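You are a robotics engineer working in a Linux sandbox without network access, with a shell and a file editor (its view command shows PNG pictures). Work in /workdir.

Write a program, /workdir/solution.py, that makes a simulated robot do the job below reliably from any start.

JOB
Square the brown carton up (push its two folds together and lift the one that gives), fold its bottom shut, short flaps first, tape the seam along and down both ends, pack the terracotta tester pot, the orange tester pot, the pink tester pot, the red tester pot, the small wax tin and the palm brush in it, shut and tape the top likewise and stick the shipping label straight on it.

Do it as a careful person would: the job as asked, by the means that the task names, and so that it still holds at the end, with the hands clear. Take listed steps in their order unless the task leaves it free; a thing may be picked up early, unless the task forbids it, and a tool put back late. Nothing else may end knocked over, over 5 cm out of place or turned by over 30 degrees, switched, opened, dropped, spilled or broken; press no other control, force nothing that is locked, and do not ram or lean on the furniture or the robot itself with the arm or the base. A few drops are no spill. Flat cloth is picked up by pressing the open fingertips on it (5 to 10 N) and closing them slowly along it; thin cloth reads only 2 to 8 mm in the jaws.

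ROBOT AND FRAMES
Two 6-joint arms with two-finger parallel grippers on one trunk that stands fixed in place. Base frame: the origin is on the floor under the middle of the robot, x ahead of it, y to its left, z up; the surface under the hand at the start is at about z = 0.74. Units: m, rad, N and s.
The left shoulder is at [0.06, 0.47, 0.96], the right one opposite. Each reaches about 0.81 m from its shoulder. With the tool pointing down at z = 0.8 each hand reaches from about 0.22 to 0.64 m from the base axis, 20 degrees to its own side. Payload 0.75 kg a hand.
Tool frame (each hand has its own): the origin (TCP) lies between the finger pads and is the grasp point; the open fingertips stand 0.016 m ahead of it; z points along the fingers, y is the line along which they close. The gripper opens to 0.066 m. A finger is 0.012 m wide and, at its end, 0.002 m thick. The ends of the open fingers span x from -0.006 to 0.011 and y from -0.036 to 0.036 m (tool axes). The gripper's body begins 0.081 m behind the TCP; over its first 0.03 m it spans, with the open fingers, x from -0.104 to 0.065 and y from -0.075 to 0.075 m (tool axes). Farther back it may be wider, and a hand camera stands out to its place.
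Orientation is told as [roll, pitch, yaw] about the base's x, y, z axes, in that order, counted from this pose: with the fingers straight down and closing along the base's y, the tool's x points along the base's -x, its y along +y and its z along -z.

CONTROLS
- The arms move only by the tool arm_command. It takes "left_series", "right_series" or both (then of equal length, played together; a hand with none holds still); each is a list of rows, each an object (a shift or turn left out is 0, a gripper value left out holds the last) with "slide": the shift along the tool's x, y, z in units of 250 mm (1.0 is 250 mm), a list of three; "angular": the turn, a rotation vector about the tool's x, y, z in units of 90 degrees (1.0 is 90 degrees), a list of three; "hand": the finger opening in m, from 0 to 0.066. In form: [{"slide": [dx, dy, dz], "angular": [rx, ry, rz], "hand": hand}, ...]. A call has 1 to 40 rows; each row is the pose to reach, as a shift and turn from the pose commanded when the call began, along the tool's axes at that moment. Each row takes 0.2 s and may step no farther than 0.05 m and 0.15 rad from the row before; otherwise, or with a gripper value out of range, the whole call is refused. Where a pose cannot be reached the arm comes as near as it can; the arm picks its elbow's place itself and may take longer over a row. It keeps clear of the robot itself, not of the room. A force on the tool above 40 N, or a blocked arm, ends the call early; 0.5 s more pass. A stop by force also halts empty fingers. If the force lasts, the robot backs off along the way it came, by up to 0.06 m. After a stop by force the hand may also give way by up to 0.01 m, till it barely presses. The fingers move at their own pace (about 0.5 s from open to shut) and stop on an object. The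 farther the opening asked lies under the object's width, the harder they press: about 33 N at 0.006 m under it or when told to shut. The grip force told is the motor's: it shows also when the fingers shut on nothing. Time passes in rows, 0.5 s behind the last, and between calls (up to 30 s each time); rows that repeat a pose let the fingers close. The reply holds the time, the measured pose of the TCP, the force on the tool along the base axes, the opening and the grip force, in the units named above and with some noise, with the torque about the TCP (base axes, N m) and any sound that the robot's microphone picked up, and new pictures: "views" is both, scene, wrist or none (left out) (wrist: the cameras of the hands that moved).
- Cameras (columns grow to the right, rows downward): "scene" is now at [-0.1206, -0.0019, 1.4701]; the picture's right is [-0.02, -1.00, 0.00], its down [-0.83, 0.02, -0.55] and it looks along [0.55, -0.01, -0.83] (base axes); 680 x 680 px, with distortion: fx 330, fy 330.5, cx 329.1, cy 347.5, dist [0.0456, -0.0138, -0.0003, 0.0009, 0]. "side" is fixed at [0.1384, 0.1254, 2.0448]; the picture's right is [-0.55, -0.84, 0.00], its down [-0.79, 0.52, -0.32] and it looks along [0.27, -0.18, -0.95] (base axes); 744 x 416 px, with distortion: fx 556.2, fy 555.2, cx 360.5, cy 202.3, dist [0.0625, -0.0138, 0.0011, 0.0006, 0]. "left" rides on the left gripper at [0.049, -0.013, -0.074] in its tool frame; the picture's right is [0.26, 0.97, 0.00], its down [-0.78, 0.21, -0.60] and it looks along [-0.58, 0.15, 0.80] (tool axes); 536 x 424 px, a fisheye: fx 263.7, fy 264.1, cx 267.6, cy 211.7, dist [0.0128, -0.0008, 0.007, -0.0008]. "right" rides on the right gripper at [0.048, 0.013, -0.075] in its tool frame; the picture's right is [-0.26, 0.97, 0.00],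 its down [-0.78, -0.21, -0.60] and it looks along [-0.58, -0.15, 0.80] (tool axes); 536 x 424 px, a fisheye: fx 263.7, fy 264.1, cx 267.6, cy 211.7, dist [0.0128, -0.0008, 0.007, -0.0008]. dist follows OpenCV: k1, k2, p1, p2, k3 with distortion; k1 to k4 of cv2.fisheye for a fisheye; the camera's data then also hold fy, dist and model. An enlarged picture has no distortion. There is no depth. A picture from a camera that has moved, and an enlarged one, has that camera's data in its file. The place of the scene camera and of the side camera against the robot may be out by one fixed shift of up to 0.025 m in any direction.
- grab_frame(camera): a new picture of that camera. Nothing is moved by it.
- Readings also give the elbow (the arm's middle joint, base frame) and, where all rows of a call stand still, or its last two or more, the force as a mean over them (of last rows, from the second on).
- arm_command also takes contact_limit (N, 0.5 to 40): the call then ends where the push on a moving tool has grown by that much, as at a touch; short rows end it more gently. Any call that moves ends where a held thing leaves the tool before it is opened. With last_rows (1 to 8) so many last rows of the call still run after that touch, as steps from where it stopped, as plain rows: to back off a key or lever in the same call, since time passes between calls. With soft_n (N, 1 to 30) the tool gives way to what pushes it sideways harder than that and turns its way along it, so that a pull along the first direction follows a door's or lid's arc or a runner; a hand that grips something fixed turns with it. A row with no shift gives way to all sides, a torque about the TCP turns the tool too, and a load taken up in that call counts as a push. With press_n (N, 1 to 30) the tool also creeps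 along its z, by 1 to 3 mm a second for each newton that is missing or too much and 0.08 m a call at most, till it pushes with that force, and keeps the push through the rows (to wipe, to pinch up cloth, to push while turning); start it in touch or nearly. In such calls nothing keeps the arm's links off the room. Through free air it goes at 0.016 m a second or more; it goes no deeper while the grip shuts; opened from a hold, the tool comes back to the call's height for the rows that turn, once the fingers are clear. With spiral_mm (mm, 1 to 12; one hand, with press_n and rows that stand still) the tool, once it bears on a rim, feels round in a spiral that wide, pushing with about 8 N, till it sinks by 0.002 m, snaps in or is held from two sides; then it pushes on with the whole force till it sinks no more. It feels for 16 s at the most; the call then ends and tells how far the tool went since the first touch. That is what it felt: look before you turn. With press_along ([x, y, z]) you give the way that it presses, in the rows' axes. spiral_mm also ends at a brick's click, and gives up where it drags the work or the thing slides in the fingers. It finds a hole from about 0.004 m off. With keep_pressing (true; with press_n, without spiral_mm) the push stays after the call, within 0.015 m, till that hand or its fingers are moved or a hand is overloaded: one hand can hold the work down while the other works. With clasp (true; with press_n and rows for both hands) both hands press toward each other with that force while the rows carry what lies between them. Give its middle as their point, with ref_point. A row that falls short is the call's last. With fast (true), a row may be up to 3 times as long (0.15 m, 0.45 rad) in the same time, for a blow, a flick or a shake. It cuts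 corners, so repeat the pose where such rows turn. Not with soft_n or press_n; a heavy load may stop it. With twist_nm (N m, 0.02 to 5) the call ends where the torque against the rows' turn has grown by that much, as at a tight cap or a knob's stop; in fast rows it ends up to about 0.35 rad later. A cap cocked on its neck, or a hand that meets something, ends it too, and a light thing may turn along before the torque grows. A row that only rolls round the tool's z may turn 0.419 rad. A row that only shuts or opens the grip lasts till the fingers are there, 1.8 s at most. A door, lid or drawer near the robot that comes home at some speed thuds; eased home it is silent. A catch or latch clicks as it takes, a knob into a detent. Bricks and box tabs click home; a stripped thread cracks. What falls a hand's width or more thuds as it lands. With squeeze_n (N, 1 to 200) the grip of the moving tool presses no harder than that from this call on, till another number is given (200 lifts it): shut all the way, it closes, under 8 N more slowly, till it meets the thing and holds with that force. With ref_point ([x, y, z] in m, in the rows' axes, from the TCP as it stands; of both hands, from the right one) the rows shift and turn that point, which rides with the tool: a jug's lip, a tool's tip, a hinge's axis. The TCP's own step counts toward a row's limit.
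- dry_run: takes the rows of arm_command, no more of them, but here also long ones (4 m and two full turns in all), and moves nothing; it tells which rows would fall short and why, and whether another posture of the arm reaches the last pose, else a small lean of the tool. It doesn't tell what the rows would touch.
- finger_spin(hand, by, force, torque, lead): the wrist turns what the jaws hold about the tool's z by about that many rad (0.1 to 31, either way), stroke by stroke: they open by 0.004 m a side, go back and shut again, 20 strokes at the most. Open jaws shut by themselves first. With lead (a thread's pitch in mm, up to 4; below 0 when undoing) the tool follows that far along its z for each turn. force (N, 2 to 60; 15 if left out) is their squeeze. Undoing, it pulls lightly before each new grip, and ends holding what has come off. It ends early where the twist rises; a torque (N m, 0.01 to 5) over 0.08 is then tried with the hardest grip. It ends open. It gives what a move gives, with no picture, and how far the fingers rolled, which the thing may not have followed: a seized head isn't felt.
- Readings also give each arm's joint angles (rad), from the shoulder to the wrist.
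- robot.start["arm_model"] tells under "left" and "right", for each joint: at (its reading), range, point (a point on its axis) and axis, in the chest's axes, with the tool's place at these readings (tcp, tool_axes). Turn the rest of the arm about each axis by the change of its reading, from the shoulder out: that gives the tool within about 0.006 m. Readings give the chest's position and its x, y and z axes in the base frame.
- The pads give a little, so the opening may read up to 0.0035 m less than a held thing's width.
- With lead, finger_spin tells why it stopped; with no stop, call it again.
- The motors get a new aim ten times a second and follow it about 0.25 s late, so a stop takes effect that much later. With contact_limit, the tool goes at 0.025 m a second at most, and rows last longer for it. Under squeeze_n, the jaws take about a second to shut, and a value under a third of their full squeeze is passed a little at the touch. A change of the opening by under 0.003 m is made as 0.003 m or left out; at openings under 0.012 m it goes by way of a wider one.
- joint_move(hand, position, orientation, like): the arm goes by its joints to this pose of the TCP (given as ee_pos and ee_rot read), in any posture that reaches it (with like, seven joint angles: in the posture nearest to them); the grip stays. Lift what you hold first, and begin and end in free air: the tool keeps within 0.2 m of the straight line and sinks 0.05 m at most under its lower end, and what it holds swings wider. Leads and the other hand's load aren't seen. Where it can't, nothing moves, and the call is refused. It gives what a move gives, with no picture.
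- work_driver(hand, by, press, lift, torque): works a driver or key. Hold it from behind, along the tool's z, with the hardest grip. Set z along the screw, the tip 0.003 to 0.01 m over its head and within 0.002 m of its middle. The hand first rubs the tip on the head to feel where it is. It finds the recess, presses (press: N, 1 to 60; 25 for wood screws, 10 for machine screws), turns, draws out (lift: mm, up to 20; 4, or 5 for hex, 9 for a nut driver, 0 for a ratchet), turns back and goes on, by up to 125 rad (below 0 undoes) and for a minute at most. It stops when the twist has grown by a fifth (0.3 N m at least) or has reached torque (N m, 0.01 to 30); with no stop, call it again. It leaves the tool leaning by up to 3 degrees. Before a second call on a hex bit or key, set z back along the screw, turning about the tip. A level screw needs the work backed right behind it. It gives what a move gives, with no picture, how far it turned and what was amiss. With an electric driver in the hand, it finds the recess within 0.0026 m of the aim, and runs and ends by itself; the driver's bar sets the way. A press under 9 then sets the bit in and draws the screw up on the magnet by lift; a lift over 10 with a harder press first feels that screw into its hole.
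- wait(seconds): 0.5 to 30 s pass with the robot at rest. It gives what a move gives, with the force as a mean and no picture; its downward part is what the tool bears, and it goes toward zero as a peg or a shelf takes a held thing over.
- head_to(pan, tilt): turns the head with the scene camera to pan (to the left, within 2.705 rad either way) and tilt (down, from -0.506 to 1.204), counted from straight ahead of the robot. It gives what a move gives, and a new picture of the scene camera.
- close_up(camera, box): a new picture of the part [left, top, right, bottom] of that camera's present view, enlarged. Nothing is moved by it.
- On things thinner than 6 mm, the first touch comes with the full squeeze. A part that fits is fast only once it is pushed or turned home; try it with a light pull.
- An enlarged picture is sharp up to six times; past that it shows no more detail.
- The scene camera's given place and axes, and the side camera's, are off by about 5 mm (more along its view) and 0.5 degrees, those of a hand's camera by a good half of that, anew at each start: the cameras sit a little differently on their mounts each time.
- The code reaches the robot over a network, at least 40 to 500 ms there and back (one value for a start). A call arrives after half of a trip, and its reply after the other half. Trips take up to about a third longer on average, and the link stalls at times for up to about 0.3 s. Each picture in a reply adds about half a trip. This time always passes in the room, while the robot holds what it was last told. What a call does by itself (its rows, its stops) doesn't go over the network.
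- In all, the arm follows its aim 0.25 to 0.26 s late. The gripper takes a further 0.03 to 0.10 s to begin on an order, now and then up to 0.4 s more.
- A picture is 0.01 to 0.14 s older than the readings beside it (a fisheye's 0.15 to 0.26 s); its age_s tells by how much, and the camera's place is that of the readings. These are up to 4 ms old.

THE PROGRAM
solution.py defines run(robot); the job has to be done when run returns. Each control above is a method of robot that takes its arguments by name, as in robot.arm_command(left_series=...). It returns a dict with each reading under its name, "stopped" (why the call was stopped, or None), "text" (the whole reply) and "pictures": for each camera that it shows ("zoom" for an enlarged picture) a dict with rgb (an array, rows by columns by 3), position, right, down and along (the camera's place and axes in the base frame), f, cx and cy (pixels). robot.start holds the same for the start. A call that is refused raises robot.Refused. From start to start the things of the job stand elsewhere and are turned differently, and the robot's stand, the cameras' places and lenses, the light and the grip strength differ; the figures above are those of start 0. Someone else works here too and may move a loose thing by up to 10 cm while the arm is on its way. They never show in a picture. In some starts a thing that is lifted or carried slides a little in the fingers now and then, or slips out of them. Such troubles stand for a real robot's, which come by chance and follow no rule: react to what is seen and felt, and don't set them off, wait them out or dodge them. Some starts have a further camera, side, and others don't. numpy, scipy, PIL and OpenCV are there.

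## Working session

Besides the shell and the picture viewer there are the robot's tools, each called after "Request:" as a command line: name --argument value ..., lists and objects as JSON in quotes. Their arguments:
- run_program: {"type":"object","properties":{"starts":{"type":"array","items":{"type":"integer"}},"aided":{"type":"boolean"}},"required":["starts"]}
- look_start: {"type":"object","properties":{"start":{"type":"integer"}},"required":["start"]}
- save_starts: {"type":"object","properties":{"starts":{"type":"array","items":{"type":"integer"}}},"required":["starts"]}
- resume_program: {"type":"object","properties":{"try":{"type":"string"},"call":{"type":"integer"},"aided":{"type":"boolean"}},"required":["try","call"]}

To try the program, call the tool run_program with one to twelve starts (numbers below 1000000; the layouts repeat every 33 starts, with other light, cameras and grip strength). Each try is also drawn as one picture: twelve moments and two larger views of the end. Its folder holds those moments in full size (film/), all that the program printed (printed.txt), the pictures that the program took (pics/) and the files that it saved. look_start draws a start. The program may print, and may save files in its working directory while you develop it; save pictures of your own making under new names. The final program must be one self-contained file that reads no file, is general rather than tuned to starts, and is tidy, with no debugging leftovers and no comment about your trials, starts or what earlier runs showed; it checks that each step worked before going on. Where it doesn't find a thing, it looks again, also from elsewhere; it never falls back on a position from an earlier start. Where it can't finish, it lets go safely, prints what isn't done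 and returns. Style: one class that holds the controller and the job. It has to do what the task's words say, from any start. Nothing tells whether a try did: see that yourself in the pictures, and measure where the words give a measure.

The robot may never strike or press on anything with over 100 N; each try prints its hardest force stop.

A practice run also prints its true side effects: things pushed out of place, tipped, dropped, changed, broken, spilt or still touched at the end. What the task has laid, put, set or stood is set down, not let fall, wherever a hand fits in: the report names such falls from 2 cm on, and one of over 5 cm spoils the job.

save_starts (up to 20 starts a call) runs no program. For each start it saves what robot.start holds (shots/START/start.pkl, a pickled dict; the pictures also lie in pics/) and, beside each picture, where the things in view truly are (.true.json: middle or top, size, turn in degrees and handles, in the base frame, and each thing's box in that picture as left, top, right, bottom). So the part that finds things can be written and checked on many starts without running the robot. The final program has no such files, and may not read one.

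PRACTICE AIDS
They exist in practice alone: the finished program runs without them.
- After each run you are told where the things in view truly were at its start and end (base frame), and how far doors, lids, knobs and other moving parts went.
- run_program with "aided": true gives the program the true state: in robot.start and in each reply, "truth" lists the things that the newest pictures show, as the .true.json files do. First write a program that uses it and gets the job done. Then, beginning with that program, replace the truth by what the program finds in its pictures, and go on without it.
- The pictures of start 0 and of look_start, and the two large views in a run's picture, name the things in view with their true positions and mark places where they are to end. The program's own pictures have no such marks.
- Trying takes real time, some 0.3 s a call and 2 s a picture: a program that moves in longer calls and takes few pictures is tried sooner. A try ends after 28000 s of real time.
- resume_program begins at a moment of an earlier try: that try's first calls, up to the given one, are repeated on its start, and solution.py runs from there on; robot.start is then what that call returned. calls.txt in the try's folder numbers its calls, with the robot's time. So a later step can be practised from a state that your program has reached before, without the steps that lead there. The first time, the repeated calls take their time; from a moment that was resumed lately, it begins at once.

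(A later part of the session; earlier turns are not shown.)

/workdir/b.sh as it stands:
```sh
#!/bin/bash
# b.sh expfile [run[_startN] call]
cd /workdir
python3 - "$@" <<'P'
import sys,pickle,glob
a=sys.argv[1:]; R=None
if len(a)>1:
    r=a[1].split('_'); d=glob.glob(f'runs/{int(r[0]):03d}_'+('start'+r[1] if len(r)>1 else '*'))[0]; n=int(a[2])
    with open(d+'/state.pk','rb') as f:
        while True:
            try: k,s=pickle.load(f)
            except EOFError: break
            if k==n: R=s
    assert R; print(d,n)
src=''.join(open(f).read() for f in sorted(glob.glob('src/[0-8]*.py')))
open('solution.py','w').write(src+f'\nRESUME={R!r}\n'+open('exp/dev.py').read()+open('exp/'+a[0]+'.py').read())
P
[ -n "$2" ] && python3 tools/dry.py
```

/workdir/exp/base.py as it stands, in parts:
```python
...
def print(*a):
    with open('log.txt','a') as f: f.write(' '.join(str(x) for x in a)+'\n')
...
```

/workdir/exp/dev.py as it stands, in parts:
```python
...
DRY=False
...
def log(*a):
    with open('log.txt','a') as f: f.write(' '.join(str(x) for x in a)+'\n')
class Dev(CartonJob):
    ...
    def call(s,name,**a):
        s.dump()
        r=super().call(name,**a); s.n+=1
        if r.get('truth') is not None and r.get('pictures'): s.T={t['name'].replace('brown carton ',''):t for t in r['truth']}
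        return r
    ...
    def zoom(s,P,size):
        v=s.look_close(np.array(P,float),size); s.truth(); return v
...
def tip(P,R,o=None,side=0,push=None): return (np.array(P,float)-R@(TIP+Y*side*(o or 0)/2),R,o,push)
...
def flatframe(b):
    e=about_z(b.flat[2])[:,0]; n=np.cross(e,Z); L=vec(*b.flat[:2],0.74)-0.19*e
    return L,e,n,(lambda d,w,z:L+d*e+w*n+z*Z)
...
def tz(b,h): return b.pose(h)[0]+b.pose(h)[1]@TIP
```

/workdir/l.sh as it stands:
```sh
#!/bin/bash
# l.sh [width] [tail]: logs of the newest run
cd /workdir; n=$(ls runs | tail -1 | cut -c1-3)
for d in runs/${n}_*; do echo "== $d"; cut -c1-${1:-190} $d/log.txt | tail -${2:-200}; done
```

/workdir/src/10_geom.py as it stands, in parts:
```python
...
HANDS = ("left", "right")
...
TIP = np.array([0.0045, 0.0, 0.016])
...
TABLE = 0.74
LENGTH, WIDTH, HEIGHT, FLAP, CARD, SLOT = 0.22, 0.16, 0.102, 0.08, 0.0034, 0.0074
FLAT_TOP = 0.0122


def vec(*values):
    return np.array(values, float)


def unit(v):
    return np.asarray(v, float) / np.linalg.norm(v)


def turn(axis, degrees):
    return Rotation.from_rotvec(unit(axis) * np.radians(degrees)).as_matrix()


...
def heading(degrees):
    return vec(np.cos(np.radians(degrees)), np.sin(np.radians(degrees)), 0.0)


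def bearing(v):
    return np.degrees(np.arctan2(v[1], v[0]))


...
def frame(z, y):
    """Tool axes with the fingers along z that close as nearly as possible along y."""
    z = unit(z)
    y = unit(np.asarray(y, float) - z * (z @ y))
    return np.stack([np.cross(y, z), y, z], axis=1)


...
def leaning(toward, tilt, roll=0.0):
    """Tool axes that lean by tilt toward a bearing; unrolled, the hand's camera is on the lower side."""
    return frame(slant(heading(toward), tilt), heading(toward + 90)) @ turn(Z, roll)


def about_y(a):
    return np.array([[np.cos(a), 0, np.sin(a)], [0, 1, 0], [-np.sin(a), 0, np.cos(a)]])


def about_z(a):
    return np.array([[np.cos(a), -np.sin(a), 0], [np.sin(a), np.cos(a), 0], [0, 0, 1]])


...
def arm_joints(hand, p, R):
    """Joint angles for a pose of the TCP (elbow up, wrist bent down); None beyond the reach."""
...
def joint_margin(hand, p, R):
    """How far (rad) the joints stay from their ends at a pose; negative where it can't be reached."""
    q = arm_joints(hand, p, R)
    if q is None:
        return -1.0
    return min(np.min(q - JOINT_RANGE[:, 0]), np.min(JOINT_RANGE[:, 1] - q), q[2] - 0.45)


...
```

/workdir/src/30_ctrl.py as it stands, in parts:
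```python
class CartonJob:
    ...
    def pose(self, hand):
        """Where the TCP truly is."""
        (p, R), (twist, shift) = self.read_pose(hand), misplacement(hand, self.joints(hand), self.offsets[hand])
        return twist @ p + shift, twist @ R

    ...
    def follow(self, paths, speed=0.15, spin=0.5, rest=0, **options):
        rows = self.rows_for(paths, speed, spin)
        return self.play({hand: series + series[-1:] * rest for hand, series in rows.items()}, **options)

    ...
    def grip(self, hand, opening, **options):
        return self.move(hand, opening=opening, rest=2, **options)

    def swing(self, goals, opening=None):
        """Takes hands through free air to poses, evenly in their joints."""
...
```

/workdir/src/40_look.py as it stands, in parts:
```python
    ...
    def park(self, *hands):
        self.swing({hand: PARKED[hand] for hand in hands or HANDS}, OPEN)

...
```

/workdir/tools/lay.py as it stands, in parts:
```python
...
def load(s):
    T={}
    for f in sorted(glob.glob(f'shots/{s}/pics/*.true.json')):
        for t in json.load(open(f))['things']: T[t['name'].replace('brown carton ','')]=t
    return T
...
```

View /workdir/tmp/m.png

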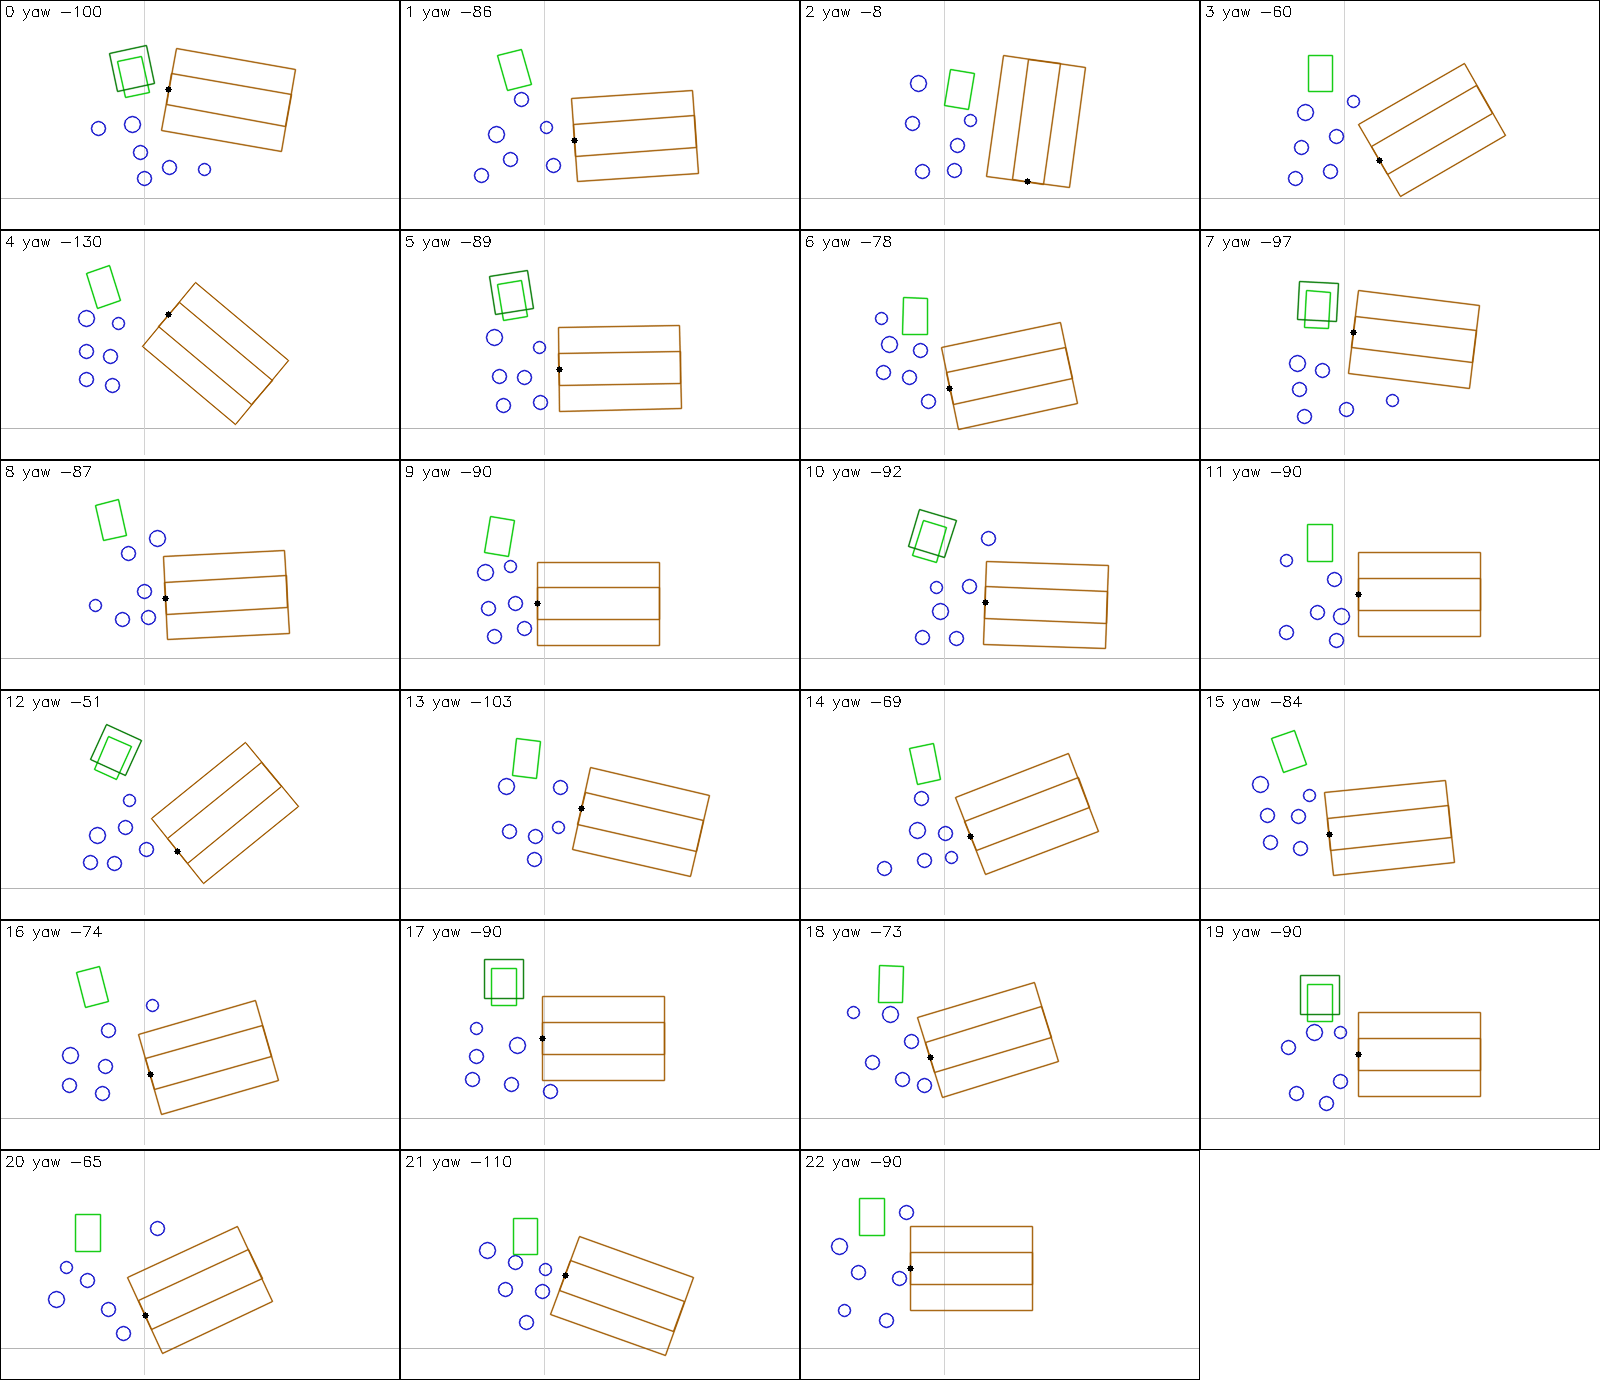

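```bash
cd /workdir && cat > exp/e23.py <<'E'
def script(b):
    C=vec(.42,-.12,.82); w=0; o=0.03
    L,e,n,at=flatframe(b)
    RL=lambda t=20:leaning(bearing(e),t); RR=lambda t=25:leaning(bearing(-e),t,90)
    side=-1 if RR()[2,1]>0 else 1
    tr=lambda P,t=25,push=None:tip(P,RR(t),o,side,push)
    low=lambda:tz(b,'right')+b.pose('right')[1][:,1]*side*o/2
    b.swing({'right':tr(at(.392,w,.1))[:2]},o)
    b.follow({'left':[tip(at(-.012,w,.02),RL()),tip(at(-.010,w,.003),RL())],'right':[tr(at(.39,w,.02)),tr(at(.388,w,.004))]},speed=0.08)
    b.follow({'left':[tip(at(-.010,w,.001),RL(),push=-3*Z)],'right':[tr(at(.388,w,.001),push=-3*Z)]},speed=0.03)
    zl,zr=tz(b,'left')[2]-.74,low()[2]-.74; log(zl,zr); zr+=0.009
    b.follow({'left':[tip(at(-.010,w,zl),RL(),push=0),tip(at(-.004,w,zl),RL())],'right':[tr(at(.388,w,zr),push=0),tr(at(.381,w,zr))]},speed=0.03)
    arc=lambda a,over,down=0,t=25,push=None,s=0:tr(at(s+.22-over+.16*np.cos(np.radians(a)),w,.16*np.sin(np.radians(a))-.0056+zr-down),t,push)
    b.follow({'left':[tip(at(.004,w,zl),RL())],'right':[arc(2,.042)]},speed=0.04); log(low())
    b.follow({'right':[arc(9,.042),arc(16,.03),arc(24,.018),arc(35,.008),arc(45,.006),arc(55,.006,.002)]},speed=0.04); b.zoom(C,0.6)
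    S=0.11
    b.follow({'left':[tip(at(s-.002,w,zl+.009),RL(t)) for s,t in ((0,22),(.03,30),(.06,38),(.09,46),(S,50))],
              'right':[arc(a,.004,dn,s=s) for a,dn,s in ((56,.002,0),(66,.005,.03),(76,.009,.06),(86,.010,.09),(95,.010,S))]},speed=0.05); b.zoom(C,0.6)
    b.follow({'right':[arc(100,.004,.010,push=-7*Z,s=S)]}); b.zoom(C,0.6)
    b.follow({'left':[tip(at(S-.04,w,.02),RL(50)),tip(at(S-.16,w,.16),RL(20))]}); b.zoom(C,0.6)
    b.park('left')
    for A in ((110,120,130),(140,147)):
        b.follow({'right':[arc(a,-.003,.009,25-(a-78)*.1,-Z*max(1,7-(a-100)*.15),S) for a in A]},speed=0.05); b.zoom(C,0.6)
    b.call('wait',seconds=30)
    b.follow({'right':[arc(a,-.003,.007,25-(a-78)*.1,0,S) for a in (135,120,105,90)]+[arc(85,-.03,-.04,s=S)]},speed=0.05); b.zoom(C,0.6)
E
./b.sh e23 29 40
```

```text
runs/029_start22 40
DRY t=68 ok
```

Request:
resume_program --try "029_start22" --call 40 --aided true

```text
start 22: the program ran to its end; ended at 190 s after 21 calls; force stops 0; side effects: kit carton right is still touched; picture: runs/034_start22/film.png
truly, at the start (base frame, m): brown carton middle [0.48, -0.005, 0.742], turned -90.0 degrees; terracotta tester pot middle [0.656, 0.117, 0.766], turned 44.0 degrees; brown carton inside top [0.435, -0.005, 0.823], turned -90.0 degrees; orange tester pot middle [0.316, 0.181, 0.766], turned 121.0 degrees; pink tester pot middle [0.449, 0.139, 0.766], turned -119.0 degrees; red tester pot middle [0.467, 0.268, 0.766], turned -69.0 degrees; small wax tin middle [0.548, 0.328, 0.754], turned -126.0 degrees; palm brush middle [0.35, 0.31, 0.771], turned 65.0 degrees; shipping label middle [0.64, 0.225, 0.815], turned -90.0 degrees; brown carton left bottom flap middle [0.393, 0.025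, 0.748], turned to 0.0 degrees (shut 90.0, open 0.0); brown carton front bottom flap middle [0.389, -0.005, 0.742], turned to 0.0 degrees (shut 90.0, open 0.0); brown carton left wall middle [0.48, 0.025, 0.748], turned to 2.0 degrees (shut 90.0, open 0.0); brown carton back bottom flap middle [0.389, -0.165, 0.751], turned to 0.0 degrees (shut 90.0, open 0.0); brown carton back wall middle [0.48, -0.165, 0.751], turned to 178.0 degrees (shut 90.0, open 0.0); brown carton left top flap middle [0.567, 0.025, 0.748], turned to 0.0 degrees (shut 90.0, open 0.0); brown carton front top flap middle [0.571, -0.005, 0.742], turned to 0.0 degrees (shut 90.0, open 0.0)
truly, at the end (base frame, m): brown carton middle [0.443, -0.268, 0.768], turned -70.0 degrees; terracotta tester pot middle [0.656, 0.117, 0.766], turned 44.0 degrees; orange tester pot middle [0.316, 0.181, 0.766], turned 121.0 degrees; pink tester pot middle [0.449, 0.139, 0.766], turned -119.0 degrees; red tester pot middle [0.467, 0.268, 0.766], turned -69.0 degrees; small wax tin middle [0.548, 0.328, 0.754], turned -126.0 degrees; palm brush middle [0.35, 0.31, 0.771], turned 65.0 degrees; shipping label middle [0.64, 0.225, 0.815], turned -90.0 degrees; brown carton right wall middle [0.47, -0.34, 0.87], turned to 100.0 degrees (shut 90.0, open 0.0); brown carton back wall middle [0.425, -0.206, 0.919], turned to 80.0 degrees (shut 90.0, open 0.0); brown carton right top flap middle [0.553, -0.311, 0.867], turned to 0.0 degrees (shut 90.0, open 0.0); brown carton back top flap middle [0.511, -0.176, 0.916], turned to 0.0 degrees (shut 90.0, open 0.0); brown carton right bottom flap middle [0.388, -0.369, 0.872], turned to 0.0 degrees (shut 90.0, open 0.0); brown carton back bottom flap middle [0.339,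 -0.236, 0.921], turned to 0.0 degrees (shut 90.0, open 0.0); brown carton front top flap middle [0.529, -0.238, 0.767], turned to 1.2 degrees (shut 90.0, open 0.0); brown carton front bottom flap middle [0.357, -0.298, 0.771], turned to 0.1 degrees (shut 90.0, open 0.0)
truly, parts that move: brown carton left bottom flap turns from 90 (shut) to 0 (open) degrees: 0 at the start, 0 to 0 on the way, 0 at the end; brown carton front bottom flap turns from 90 (shut) to 0 (open) degrees: 0 at the start, 0 to 0.1 on the way, 0.1 at the end; brown carton left wall turns from 90 (shut) to 0 (open) degrees: 2 at the start, 2 to 101 on the way, 101 at the end; brown carton back bottom flap turns from 90 (shut) to 0 (open) degrees: 0 at the start, 0 to 0 on the way, 0 at the end; brown carton back wall turns from 90 (shut) to 0 (open) degrees: 178 at the start, 45 to 178 on the way, 80 at the end; brown carton left top flap turns from 90 (shut) to 0 (open) degrees: 0 at the start, 0 to 0 on the way, 0 at the end; brown carton front top flap turns from 90 (shut) to 0 (open) degrees: 0 at the start, 0 to 1.2 on the way, 1.2 at the end; brown carton back top flap turns from 90 (shut) to 0 (open) degrees: 0 at the start, 0 to 0 on the way, 0 at the end
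```

```bash
cd /workdir && ./l.sh && python3 tools/m.py last -k zoom -c 4 -s 330
```

```text
== runs/034_start22
#41 t=124 r tip=[ 0.469 -0.308  0.845] d=[-1  1 -2] dR=[0 0 0] F=[-8 -3  0] o=30.0 g=0
#42 t=126 l tip=[0.365 0.065 0.743] d=[2 0 0] dR=[0 0 0] F=[-5  6  4] o=40.0 g=0
#42 t=126 r tip=[ 0.467 -0.302  0.749] d=[-2  2 -1] dR=[0 0 0] F=[ 0 -1  4] o=29.8 g=0
#43 t=128 l tip=[0.365 0.065 0.74 ] d=[ 1  0 -1] dR=[0 0 0] F=[-3  3  5] o=39.9 g=0
#43 t=128 r tip=[ 0.468 -0.302  0.747] d=[-1  2  0] dR=[0 0 1] F=[-3  0  9] o=29.4 g=0
-0.00028620563155323797 0.0009722737412732885
#44 t=129 l tip=[0.366 0.061 0.74 ] d=[2 2 0] dR=[0 0 0] F=[-4  8  4] o=40.0 g=0
#44 t=129 r tip=[ 0.467 -0.297  0.755] d=[-1  1 -2] dR=[0 0 0] F=[10  1 -5] o=30.0 g=0
#45 t=131 l tip=[0.367 0.061 0.74 ] d=[0 9 0] dR=[1 1 0] F=[-11  18  12] o=40.0 g=0
#45 t=131 r tip=[ 0.472 -0.293  0.754] d=[ 16 -36  -3] dR=[-1 -1 -4] F=[  9 -12  -3] o=31.6 g=5
[ 0.475 -0.306  0.748]
#46 t=136 r tip=[ 0.451 -0.233  0.88 ] d=[ 5 -8  1] dR=[-1 -1 -1] F=[-2 -2 -3] o=30.4 g=2
  @47 brown carton [0.397, -0.052, 0.742] y-74.0 t0 | Bb=0 Bt=0 Bw=125 Lb=0 Lt=0 Lw=55 Rb=-0
#48 t=139 l tip=[ 0.399 -0.045  0.746] d=[ 3  4 -3] dR=[1 0 1] F=[-3  8  5] o=40.0 g=0
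#48 t=139 r tip=[ 0.454 -0.233  0.91 ] d=[ 6 -1 10] dR=[ 0 -1 -1] F=[-4 -3  2] o=30.1 g=0
  @49 brown carton [0.429, -0.154, 0.748] y-73.0 t3 | Bt=0 Bw=82 Lb=0 Lt=0 Lw=98 Rt=-0 Rw=98
#50 t=141 r tip=[ 0.453 -0.229  0.908] d=[  9 -10  10] dR=[-1 -2  0] F=[-6 -6 22] o=29.0 g=0
  @51 brown carton [0.429, -0.154, 0.748] y-73.0 t3 | Bt=0 Bw=80 Lb=0 Lt=0 Lw=100 Rt=-0 Rw=100
#52 t=144 l tip=[0.352 0.101 0.902] d=[ 0 -2  2] dR=[0 0 0] F=[ 0  0 -4] o=40.0 g=0
  @53 brown carton [0.429, -0.154, 0.742] y-73.0 t0 | Bb=0 Bt=0 Bw=79 Lw=101 Rb=-0 Rt=-0 Rw=101
#54 t=149 l tip=[0.295 0.419 0.984] d=[ 0 -1  0] dR=[0 0 0] F=[ 5 -2  2] o=66.0 g=0
#55 t=151 r tip=[ 0.428 -0.156  0.863] d=[ 3 -3  0] dR=[0 0 0] F=[-3 -5  5] o=30.0 g=0
  @56 brown carton [0.43, -0.175, 0.742] y-73.0 t0 | Bb=0 Bt=0 Bw=45 Ft=0 Rb=-0 Rt=-0 Rw=135
#57 t=153 r tip=[ 0.438 -0.129  0.862] d=[21 -7 35] dR=[ 2 -3 -2] F=[ -5 -15  32] o=29.8 g=0
  @58 brown carton [0.432, -0.15, 0.742] y-74.0 t0 | Bb=0 Bt=0 Bw=45 Ft=0 Rb=-0 Rt=-0 Rw=135
#60 t=190 r tip=[ 0.465 -0.29   0.948] d=[ 0  1 -2] dR=[0 0 0] F=[-1  1 -4] o=30.0 g=0
  @61 brown carton [0.443, -0.268, 0.768] y-71.0 t13 | Bb=0 Bt=0 Bw=80 Ft=1 Rb=0 Rt=0 Rw=100
runs/034_start22 7
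```

View /workdir/tmp/m.png

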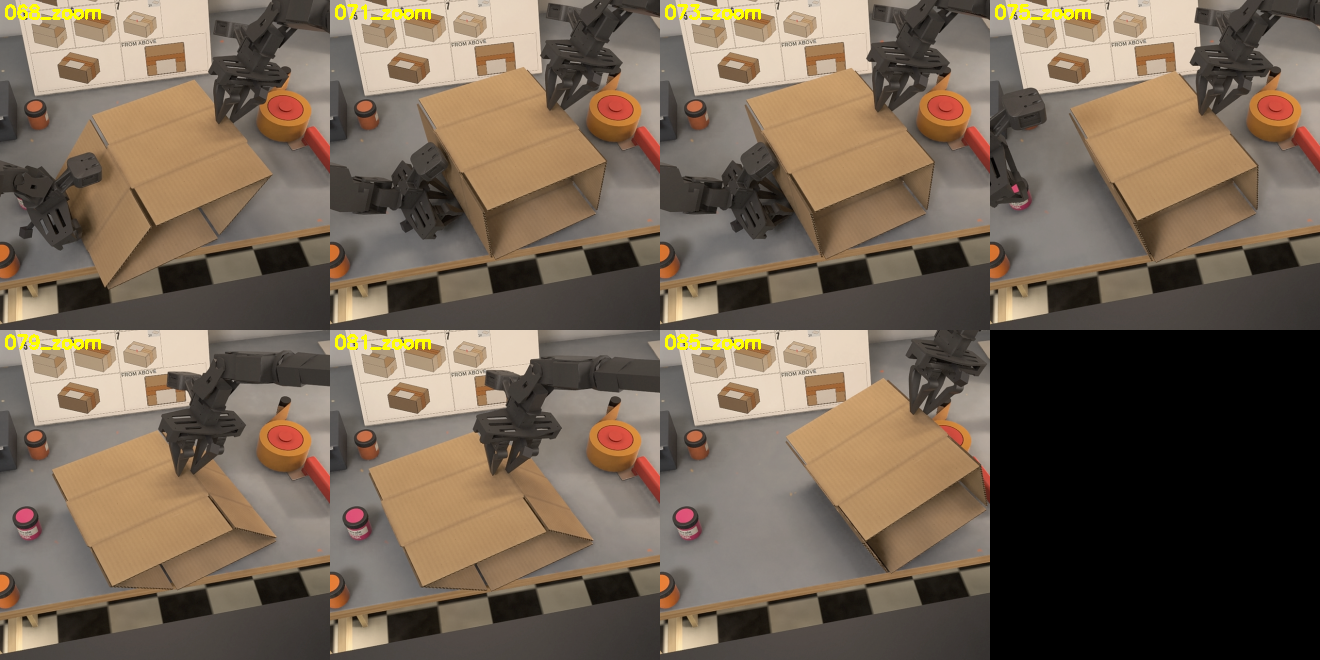

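```bash
cd /workdir
cat > src/50_square.py <<'E'

    # ------------------------------------------------------------------ squaring the carton up

    def tip_of(self, hand):
        p, R = self.pose(hand)
        return p + R @ TIP

    def open_carton(self, poke):
        """Pushes the folds together, lifts the raised one, and bends the walls past square so that they stay."""
        along = about_z(self.flat[2])[:, 0]
        fold, shove, gap = vec(*self.flat[:2], TABLE) - (LENGTH + WIDTH) / 2 * along, 0.11, 0.03

        def left(d, z, tilt=20, push=None):
            return tipped(fold + d * along + z * Z, leaning(bearing(along), tilt), 0.04, push)

        def right(d, z, tilt=25, push=None, opening=gap):
            R = leaning(bearing(-along), tilt, 90)
            return tipped(fold + d * along + z * Z + R[:, 1] * np.sign(R[2, 1]) * gap / 2, R, opening, push)

        def corner(angle, inward, down=0.0, slid=0.0, **more):
            return right(slid + LENGTH - inward + WIDTH * cos(angle), WIDTH * sin(angle) + level - 0.0056 - down, **more)

        self.swing({"left": left(-0.012, 0.1)[:2], "right": right(0.392, 0.1)[:2]}, gap)
        self.follow({"left": [left(-0.012, 0.02), left(-0.01, 0.003)], "right": [right(0.39, 0.02), right(0.388, 0.004)]}, speed=0.08)
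        self.follow({"left": [left(-0.01, 0.001, push=-3 * Z)], "right": [right(0.388, 0.001, push=-3 * Z)]}, speed=0.03)
        floor = self.tip_of("left")[2] - TABLE
        level = self.tip_of("right")[2] - TABLE - abs(self.pose("right")[1][2, 1]) * gap / 2 + poke
        self.follow({"left": [left(-0.01, floor, push=0), left(-0.004, floor)],
                     "right": [right(0.388, level, push=0), right(0.381, level)]}, speed=0.03)
        self.follow({"left": [left(0.004, floor)], "right": [corner(2, 0.042)]}, speed=0.04)
        self.follow({"right": [corner(9, 0.042), corner(16, 0.03), corner(24, 0.018), corner(35, 0.008), corner(45, 0.006),
                               corner(55, 0.006, 0.002)]}, speed=0.04)
        self.follow({"left": [left(slid - 0.002, floor + 0.009, tilt) for slid, tilt in
                              ((0, 22), (0.03, 30), (0.06, 38), (0.09, 46), (shove, 50))],
                     "right": [corner(angle, 0.004, down, slid) for angle, down, slid in
                               ((56, 0.002, 0), (66, 0.004, 0.03), (76, 0.006, 0.06), (86, 0.006, 0.09), (95, 0.006, shove))]}, speed=0.05)
        self.follow({"right": [corner(100, 0.004, 0.006, shove, push=-6 * Z)]})
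        self.follow({"left": [left(shove - 0.04, 0.02, 50), left(shove - 0.16, 0.2, 20)]})
        self.follow({"right": [corner(angle, -0.003, 0.006, shove, push=-push * Z)
                               for angle, push in ((110, 5), (120, 3), (127, 2), (133, 2))]}, speed=0.05)
        self.call("wait", seconds=30)
        self.follow({"right": [corner(angle, -0.003, 0.002, shove, push=0) for angle in (125, 115, 105)]
                     + [corner(98, -0.008, -0.01, shove, opening=0.05), corner(92, -0.02, -0.06, shove, opening=0.05)]}, speed=0.05)

    # ------------------------------------------------------------------ turning the carton

    def tip_over(self, centre, along, to_centre, to_along, offset, lift):
        """Takes the carton by its end walls and turns it a quarter, its near side upward."""
        def hands(at, axis, angle, gap, push=0.0):
            grips = {}
            for hand, side in zip(HANDS, (-1, 1)):
                up = turn(axis, angle - 45) @ Z
                R = frame(-side * axis * cos(CLASP_LEAN) - up * sin(CLASP_LEAN), side * np.cross(axis, up))
                spot = at + turn(axis, angle) @ (offset[0] * np.cross(Z, axis) + offset[1] * Z)
                grips[hand] = tipped(spot + side * axis * (LENGTH / 2 + CARD + 0.003 + gap), R, 0.05, -side * axis * push)
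            return grips

        def series(*steps):
            return {hand: [step[hand] for step in steps] for hand in HANDS}

        def midway(t):
            at = centre + t * (to_centre - centre)
            return vec(at[0], at[1], TABLE + lift), unit(along + t * (to_along - along)), -90 * t

        self.swing({hand: grip[:2] for hand, grip in hands(centre + 0.1 * Z, along, 0, 0.04).items()}, 0.05)
        self.follow(series(hands(centre, along, 0, 0.03)))
        self.follow(series(hands(centre, along, 0, 0), hands(centre, along, 0, 0, 5)), speed=0.04)
        self.follow(series(*(hands(*midway(t), 0, 5) for t in np.linspace(0, 1, 7))), speed=0.08)
        self.follow(series(hands(to_centre, to_along, -90, 0, 5)), speed=0.05)
        self.follow(series(hands(to_centre, to_along, -90, 0), hands(to_centre, to_along, -90, 0.03)), speed=0.04)
        self.follow(series(hands(to_centre + 0.1 * Z, to_along, -90, 0.05)))
E
python3 - <<'E'
import re
p='/workdir/src/10_geom.py'; s=open(p).read()
s=s.replace("FLAT_TOP = 0.0122\n","FLAT_TOP = 0.0122\nCLASP_LEAN = 40\n")
s=s.replace("def turn(axis","def sin(degrees):\n    return np.sin(np.radians(degrees))\n\n\ndef cos(degrees):\n    return np.cos(np.radians(degrees))\n\n\ndef turn(axis")
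s=s.replace("def about_y(a)","def tipped(point, R, opening=None, push=None):\n    \"\"\"A waypoint that puts the middle between the fingertips at a point.\"\"\"\n    return point - R @ TIP, R, opening, push\n\n\ndef about_y(a)")
open(p,'w').write(s)
p='/workdir/src/50_square.py'; s=open(p).read()
s=s.replace("up = turn(axis, angle - 45) @ Z","up = turn(axis, angle + 45) @ Z")
open(p,'w').write(s)
E
python3 - <<'E'
import sys; sys.path.insert(0,'/workdir')
exec(open('/workdir/src/10_geom.py').read())
e=heading(-90)
print('near end n=-x rotated by -90 about e:',turn(e,-90)@(-X), ' up at start', turn(e,45)@Z)
for side in(-1,1):
    up=Z; R=frame(-side*e*cos(40)-up*sin(40), side*np.cross(e,up)); print(side,'tool x (hand camera side)',R[:,0].round(2))
E
cat tools/dry.py
```

```text
near end n=-x rotated by -90 about e: [-2.22044605e-16  6.12323400e-17  1.00000000e+00]  up at start [-7.07106781e-01 -4.32978028e-17  7.07106781e-01]
-1 tool x (hand camera side) [-0.    0.64 -0.77]
1 tool x (hand camera side) [ 0.   -0.64 -0.77]
"""kinematic dry run of solution.py (resume state inside) to catch reach errors and bugs"""
import os,sys,pickle,numpy as np
os.makedirs('/workdir/tmp/dry',exist_ok=True); os.chdir('/workdir/tmp/dry')
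for f in os.listdir('.'): os.remove(f)
G={}; exec(compile(open('/workdir/solution.py').read(),'solution.py','exec'),G)
Rot=G['Rotation']; st=pickle.loads(G['RESUME'])
class Mock:
    class Refused(Exception): pass
    def __init__(s):
        s.P=dict(st['sent']); s.o={'left':.066,'right':.066}; s.t=0; s.start=s.reply()
    def reply(s):
        r=dict(stopped=None,text='',time_s=s.t,pictures={})
        for h,(p,R) in s.P.items():
            q=G['arm_joints'](h,p,R)
            if q is None: q=np.zeros(6); print('DRY: no ik',h,p)
            q=q+G['joint_lag'](h,q,np.zeros(6),np.zeros(3),np.zeros(3)); p,R=G['arm_chain'](h,q)[:2]
            r.update({h+'_ee_pos':list(p),h+'_ee_rot':list(Rot.from_matrix(R@G['TOOL_DOWN']).as_euler('xyz')),h+'_joint angles':list(np.insert(q*G['JOINT_SIGN'][h],2,0)),
                h+'_force':[0,0,0],h+'_moment':[0,0,0],h+'_opening':s.o[h],h+'_grasp_force':0})
        return r
    def arm_command(s,**a):
        for h in s.P:
            rows=a.get(h+'_series')
            if not rows: continue
            assert len(rows)<=40
            p0,R0=s.P[h]; last=(p0,R0)
            for r in rows:
                p=p0+R0@np.array(r['slide'])*.25; R=R0@Rot.from_rotvec(np.array(r['angular'])*np.pi/2).as_matrix()
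                if np.linalg.norm(p-last[0])>0.05 or np.linalg.norm(G['rotvec'](last[1].T@R))>0.15: print('DRY: step too long',h,p)
                last=(p,R); s.o[h]=r.get('hand',s.o[h])
            s.P[h]=last; n=len(rows)
        s.t+=n*.2+.7; return s.reply()
    def joint_move(s,**a): return s.reply()
    def wait(s,seconds): s.t+=seconds; return s.reply()
    def pic(s,name):
        r=s.reply(); r['pictures']={name:dict(st['lens'],rgb=np.zeros((680,680,3),np.uint8))}; return r
    def close_up(s,**a): return s.pic('zoom')
    def grab_frame(s,camera): return s.pic(camera)
    def head_to(s,**a): return s.pic('scene')
G['DRY']=True
m=Mock(); G['run'](m)
L=open('log.txt').read() if os.path.exists('log.txt') else ''
print('DRY t=%.0f'%m.t, L[L.index('Traceback'):][-500:] if 'Traceback' in L else ('ok' if 'Error' not in L else L[-400:]))
```

```bash
cd /workdir && cat >> exp/dev.py <<'E'
def truebox(b,lying,default):
    "centre and long axis of the squared tube from the truth"
    if DRY: return default
    T=b.T; fl=[k for k in T if k.startswith(('back','front')) and k.endswith('flap')]
    e=unit(vec(*T[fl[0]]['axis'][:2],0)); e=e if e[1]<0 else -e; m=np.cross(Z,e)
    if lying:
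        t=T.get('back wall'); t=t if t and t['centre'][2]>.85 else T['brown carton']
        a=angle(b); c=vec(*t['centre'][:2],.74+.0834)
        if t is T.get('back wall'): c=c-e*.08*cos(a)
        return c,e
    P=[vec(*T[k]['pivot']) for k in fl]; S=[T[k] for k in T if k.startswith(('left','right')) and k.endswith('flap')]
    top=lambda t:t['pivot'][2]>.80 and t['pivot'][2]>max(x['pivot'][2] for x in S)-.03
    return None
def dumpT(b):
    for k,t in b.T.items():
        if 'wall' in k or 'flap' in k or k in('brown carton','inside'): log('    ',k,t.get('centre',t.get('top')),t.get('pivot',''),t.get('axis',''),t.get('now',''))
E
cat > exp/e24.py <<'E'
def script(b):
    C=vec(.42,-.12,.84)
    b.quiet=True
    b.open_carton(0.009); b.zoom(C,0.6)
    b.park(); b.zoom(C,0.6); b.quiet=False
    c,e=truebox(b,True,(vec(.43,-.17,.823),heading(-73))); log(c,e)
    b.tip_over(c,e,vec(.37,-.05,.74+.131),heading(-80),(0,0),0.175); b.zoom(C,0.6)
    b.park(); b.zoom(C,0.6); dumpT(b)
E
./b.sh e24 29 40
```

```text
runs/029_start22 40
DRY t=65 Traceback (most recent call last):
  File "solution.py", line 676, in run
  File "solution.py", line 723, in script
  File "solution.py", line 622, in tip_over
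  File "solution.py", line 492, in swing
  File "solution.py", line 468, in follow
  File "solution.py", line 656, in play
  File "solution.py", line 440, in play
  File "solution.py", line 432, in led_rows
RuntimeError: the right hand can't reach [ 0.464 -0.333  0.935] (joints [-0.096  0.294  2.011  1.269  1.16   3.063])
```

```bash
cd /workdir && cat > tmp/t.py <<'E'
exec(open('/workdir/src/10_geom.py').read())
np.set_printoptions(precision=2,suppress=True,linewidth=150)
for hand,side in zip(HANDS,(-1,1)):
  for flip in (1,-1):
    for (c,yaw,ph) in (((.43,-.17,.823),-73,45),((.37,-.05,.87),-80,45),((.4,-.1,.92),-80,0),((.37,-.05,.87),-80,-45),((.37,-.05,.81),-90,-45)):
        axis=heading(yaw); up=turn(axis,ph)@Z
        R=frame(-side*axis*cos(40)-up*sin(40),flip*side*np.cross(axis,up)); p=vec(*c)+side*axis*.116-R@TIP
        print(hand,flip,c,yaw,ph,arm_joints(hand,p,R),round(joint_margin(hand,p,R),2))
E
python3 tmp/t.py
```

```text
left 1 (0.43, -0.17, 0.823) -73 45 [-1.13  0.73  1.67  2.3   0.47 -1.62] 0.35
left 1 (0.37, -0.05, 0.87) -80 45 [-1.02  0.32  2.26  2.88  0.56 -2.07] 0.18
left 1 (0.4, -0.1, 0.92) -80 0 [-0.79  0.36  1.77 -1.11  0.51  1.48] 0.39
left 1 (0.37, -0.05, 0.87) -80 -45 [-0.56  0.57  1.77 -1.35  1.11  1.33] 0.65
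left 1 (0.37, -0.05, 0.81) -90 -45 [-0.53  0.83  1.51 -1.22  1.25  1.37] 0.39
left -1 (0.43, -0.17, 0.823) -73 45 [-1.11  0.73  1.69  2.35  0.48  1.47] 0.36
left -1 (0.37, -0.05, 0.87) -80 45 [-1.    0.33  2.28  2.92  0.58  1.04] 0.13
left -1 (0.4, -0.1, 0.92) -80 0 [-0.78  0.36  1.8  -1.16  0.5  -1.61] 0.38
left -1 (0.37, -0.05, 0.87) -80 -45 [-0.56  0.57  1.81 -1.36  1.1  -1.78] 0.66
left -1 (0.37, -0.05, 0.81) -90 -45 [-0.53  0.82  1.55 -1.22  1.24 -1.74] 0.4
right 1 (0.43, -0.17, 0.823) -73 45 [0.01 0.55 2.08 1.53 1.04 2.81] 0.24
right 1 (0.37, -0.05, 0.87) -80 45 [0.46 0.28 2.34 2.08 0.77 2.73] 0.32
right 1 (0.4, -0.1, 0.92) -80 0 [ 0.24  0.31  1.84  0.98  1.16 -2.  ] 0.91
right 1 (0.37, -0.05, 0.87) -80 -45 [ 0.34  0.72  1.48  0.98  1.56 -1.37] 0.5
right 1 (0.37, -0.05, 0.81) -90 -45 [ 0.33  0.73  1.73  1.12  1.33 -1.53] 0.49
right -1 (0.43, -0.17, 0.823) -73 45 [ 0.    0.58  2.05  1.52  1.05 -0.33] 0.65
right -1 (0.37, -0.05, 0.87) -80 45 [ 0.44  0.31  2.33  2.07  0.79 -0.42] 0.67
right -1 (0.4, -0.1, 0.92) -80 0 [0.23 0.33 1.85 0.99 1.16 1.11] 0.9
right -1 (0.37, -0.05, 0.87) -80 -45 [0.33 0.71 1.51 0.98 1.56 1.75] 0.51
right -1 (0.37, -0.05, 0.81) -90 -45 [0.32 0.73 1.75 1.12 1.32 1.58] 0.49
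```

```bash
cd /workdir && python3 - <<'E'
import pickle
s=pickle.load(open('shots/22/start.pkl','rb'))
m=s['arm_model']['left']
print({k:(v if k!='joints' else [(j['range']) for j in v]) for k,v in m.items()} if isinstance(m,dict) else m)
E
```

```text
{'at': [0.40806, 0.15778, 0.00017, 1.61548, 0.00052, 1.38893, 0.40561], 'range': [[-3.05433, 3.05433], [-1.81514, 1.22173], [0.0, 0.0], [0.03491, 3.10669], [-3.05433, 3.05433], [-1.8326, 2.19911], [-3.05433, 3.05433]], 'point': [[0.06, 0.47, -0.0481], [0.06, 0.47, 0.0], [0.06, 0.47, 0.0], [0.1573, 0.428, 0.2869], [0.3371, 0.3502, 0.2467], [0.427, 0.3113, 0.2266], [0.425, 0.3121, 0.1219]], 'axis': [[0.0, 0.0, -1.0], [0.3969, 0.9179, 0.0], [0.0, 0.0, 0.0], [0.3969, 0.9179, 0.0], [-0.8991, 0.3888, 0.2011], [0.3968, 0.9179, -0.0005], [0.0192, -0.0077, 0.9998]], 'slides': [False, False, False, False, False, False, False], 'tcp': [0.4232, 0.3129, 0.0269], 'tool_axes': [[-0.9998, 0.0015, 0.0184], [0.0017, 1.0, 0.0077], [-0.0184, 0.0077, -0.9998]]}
```

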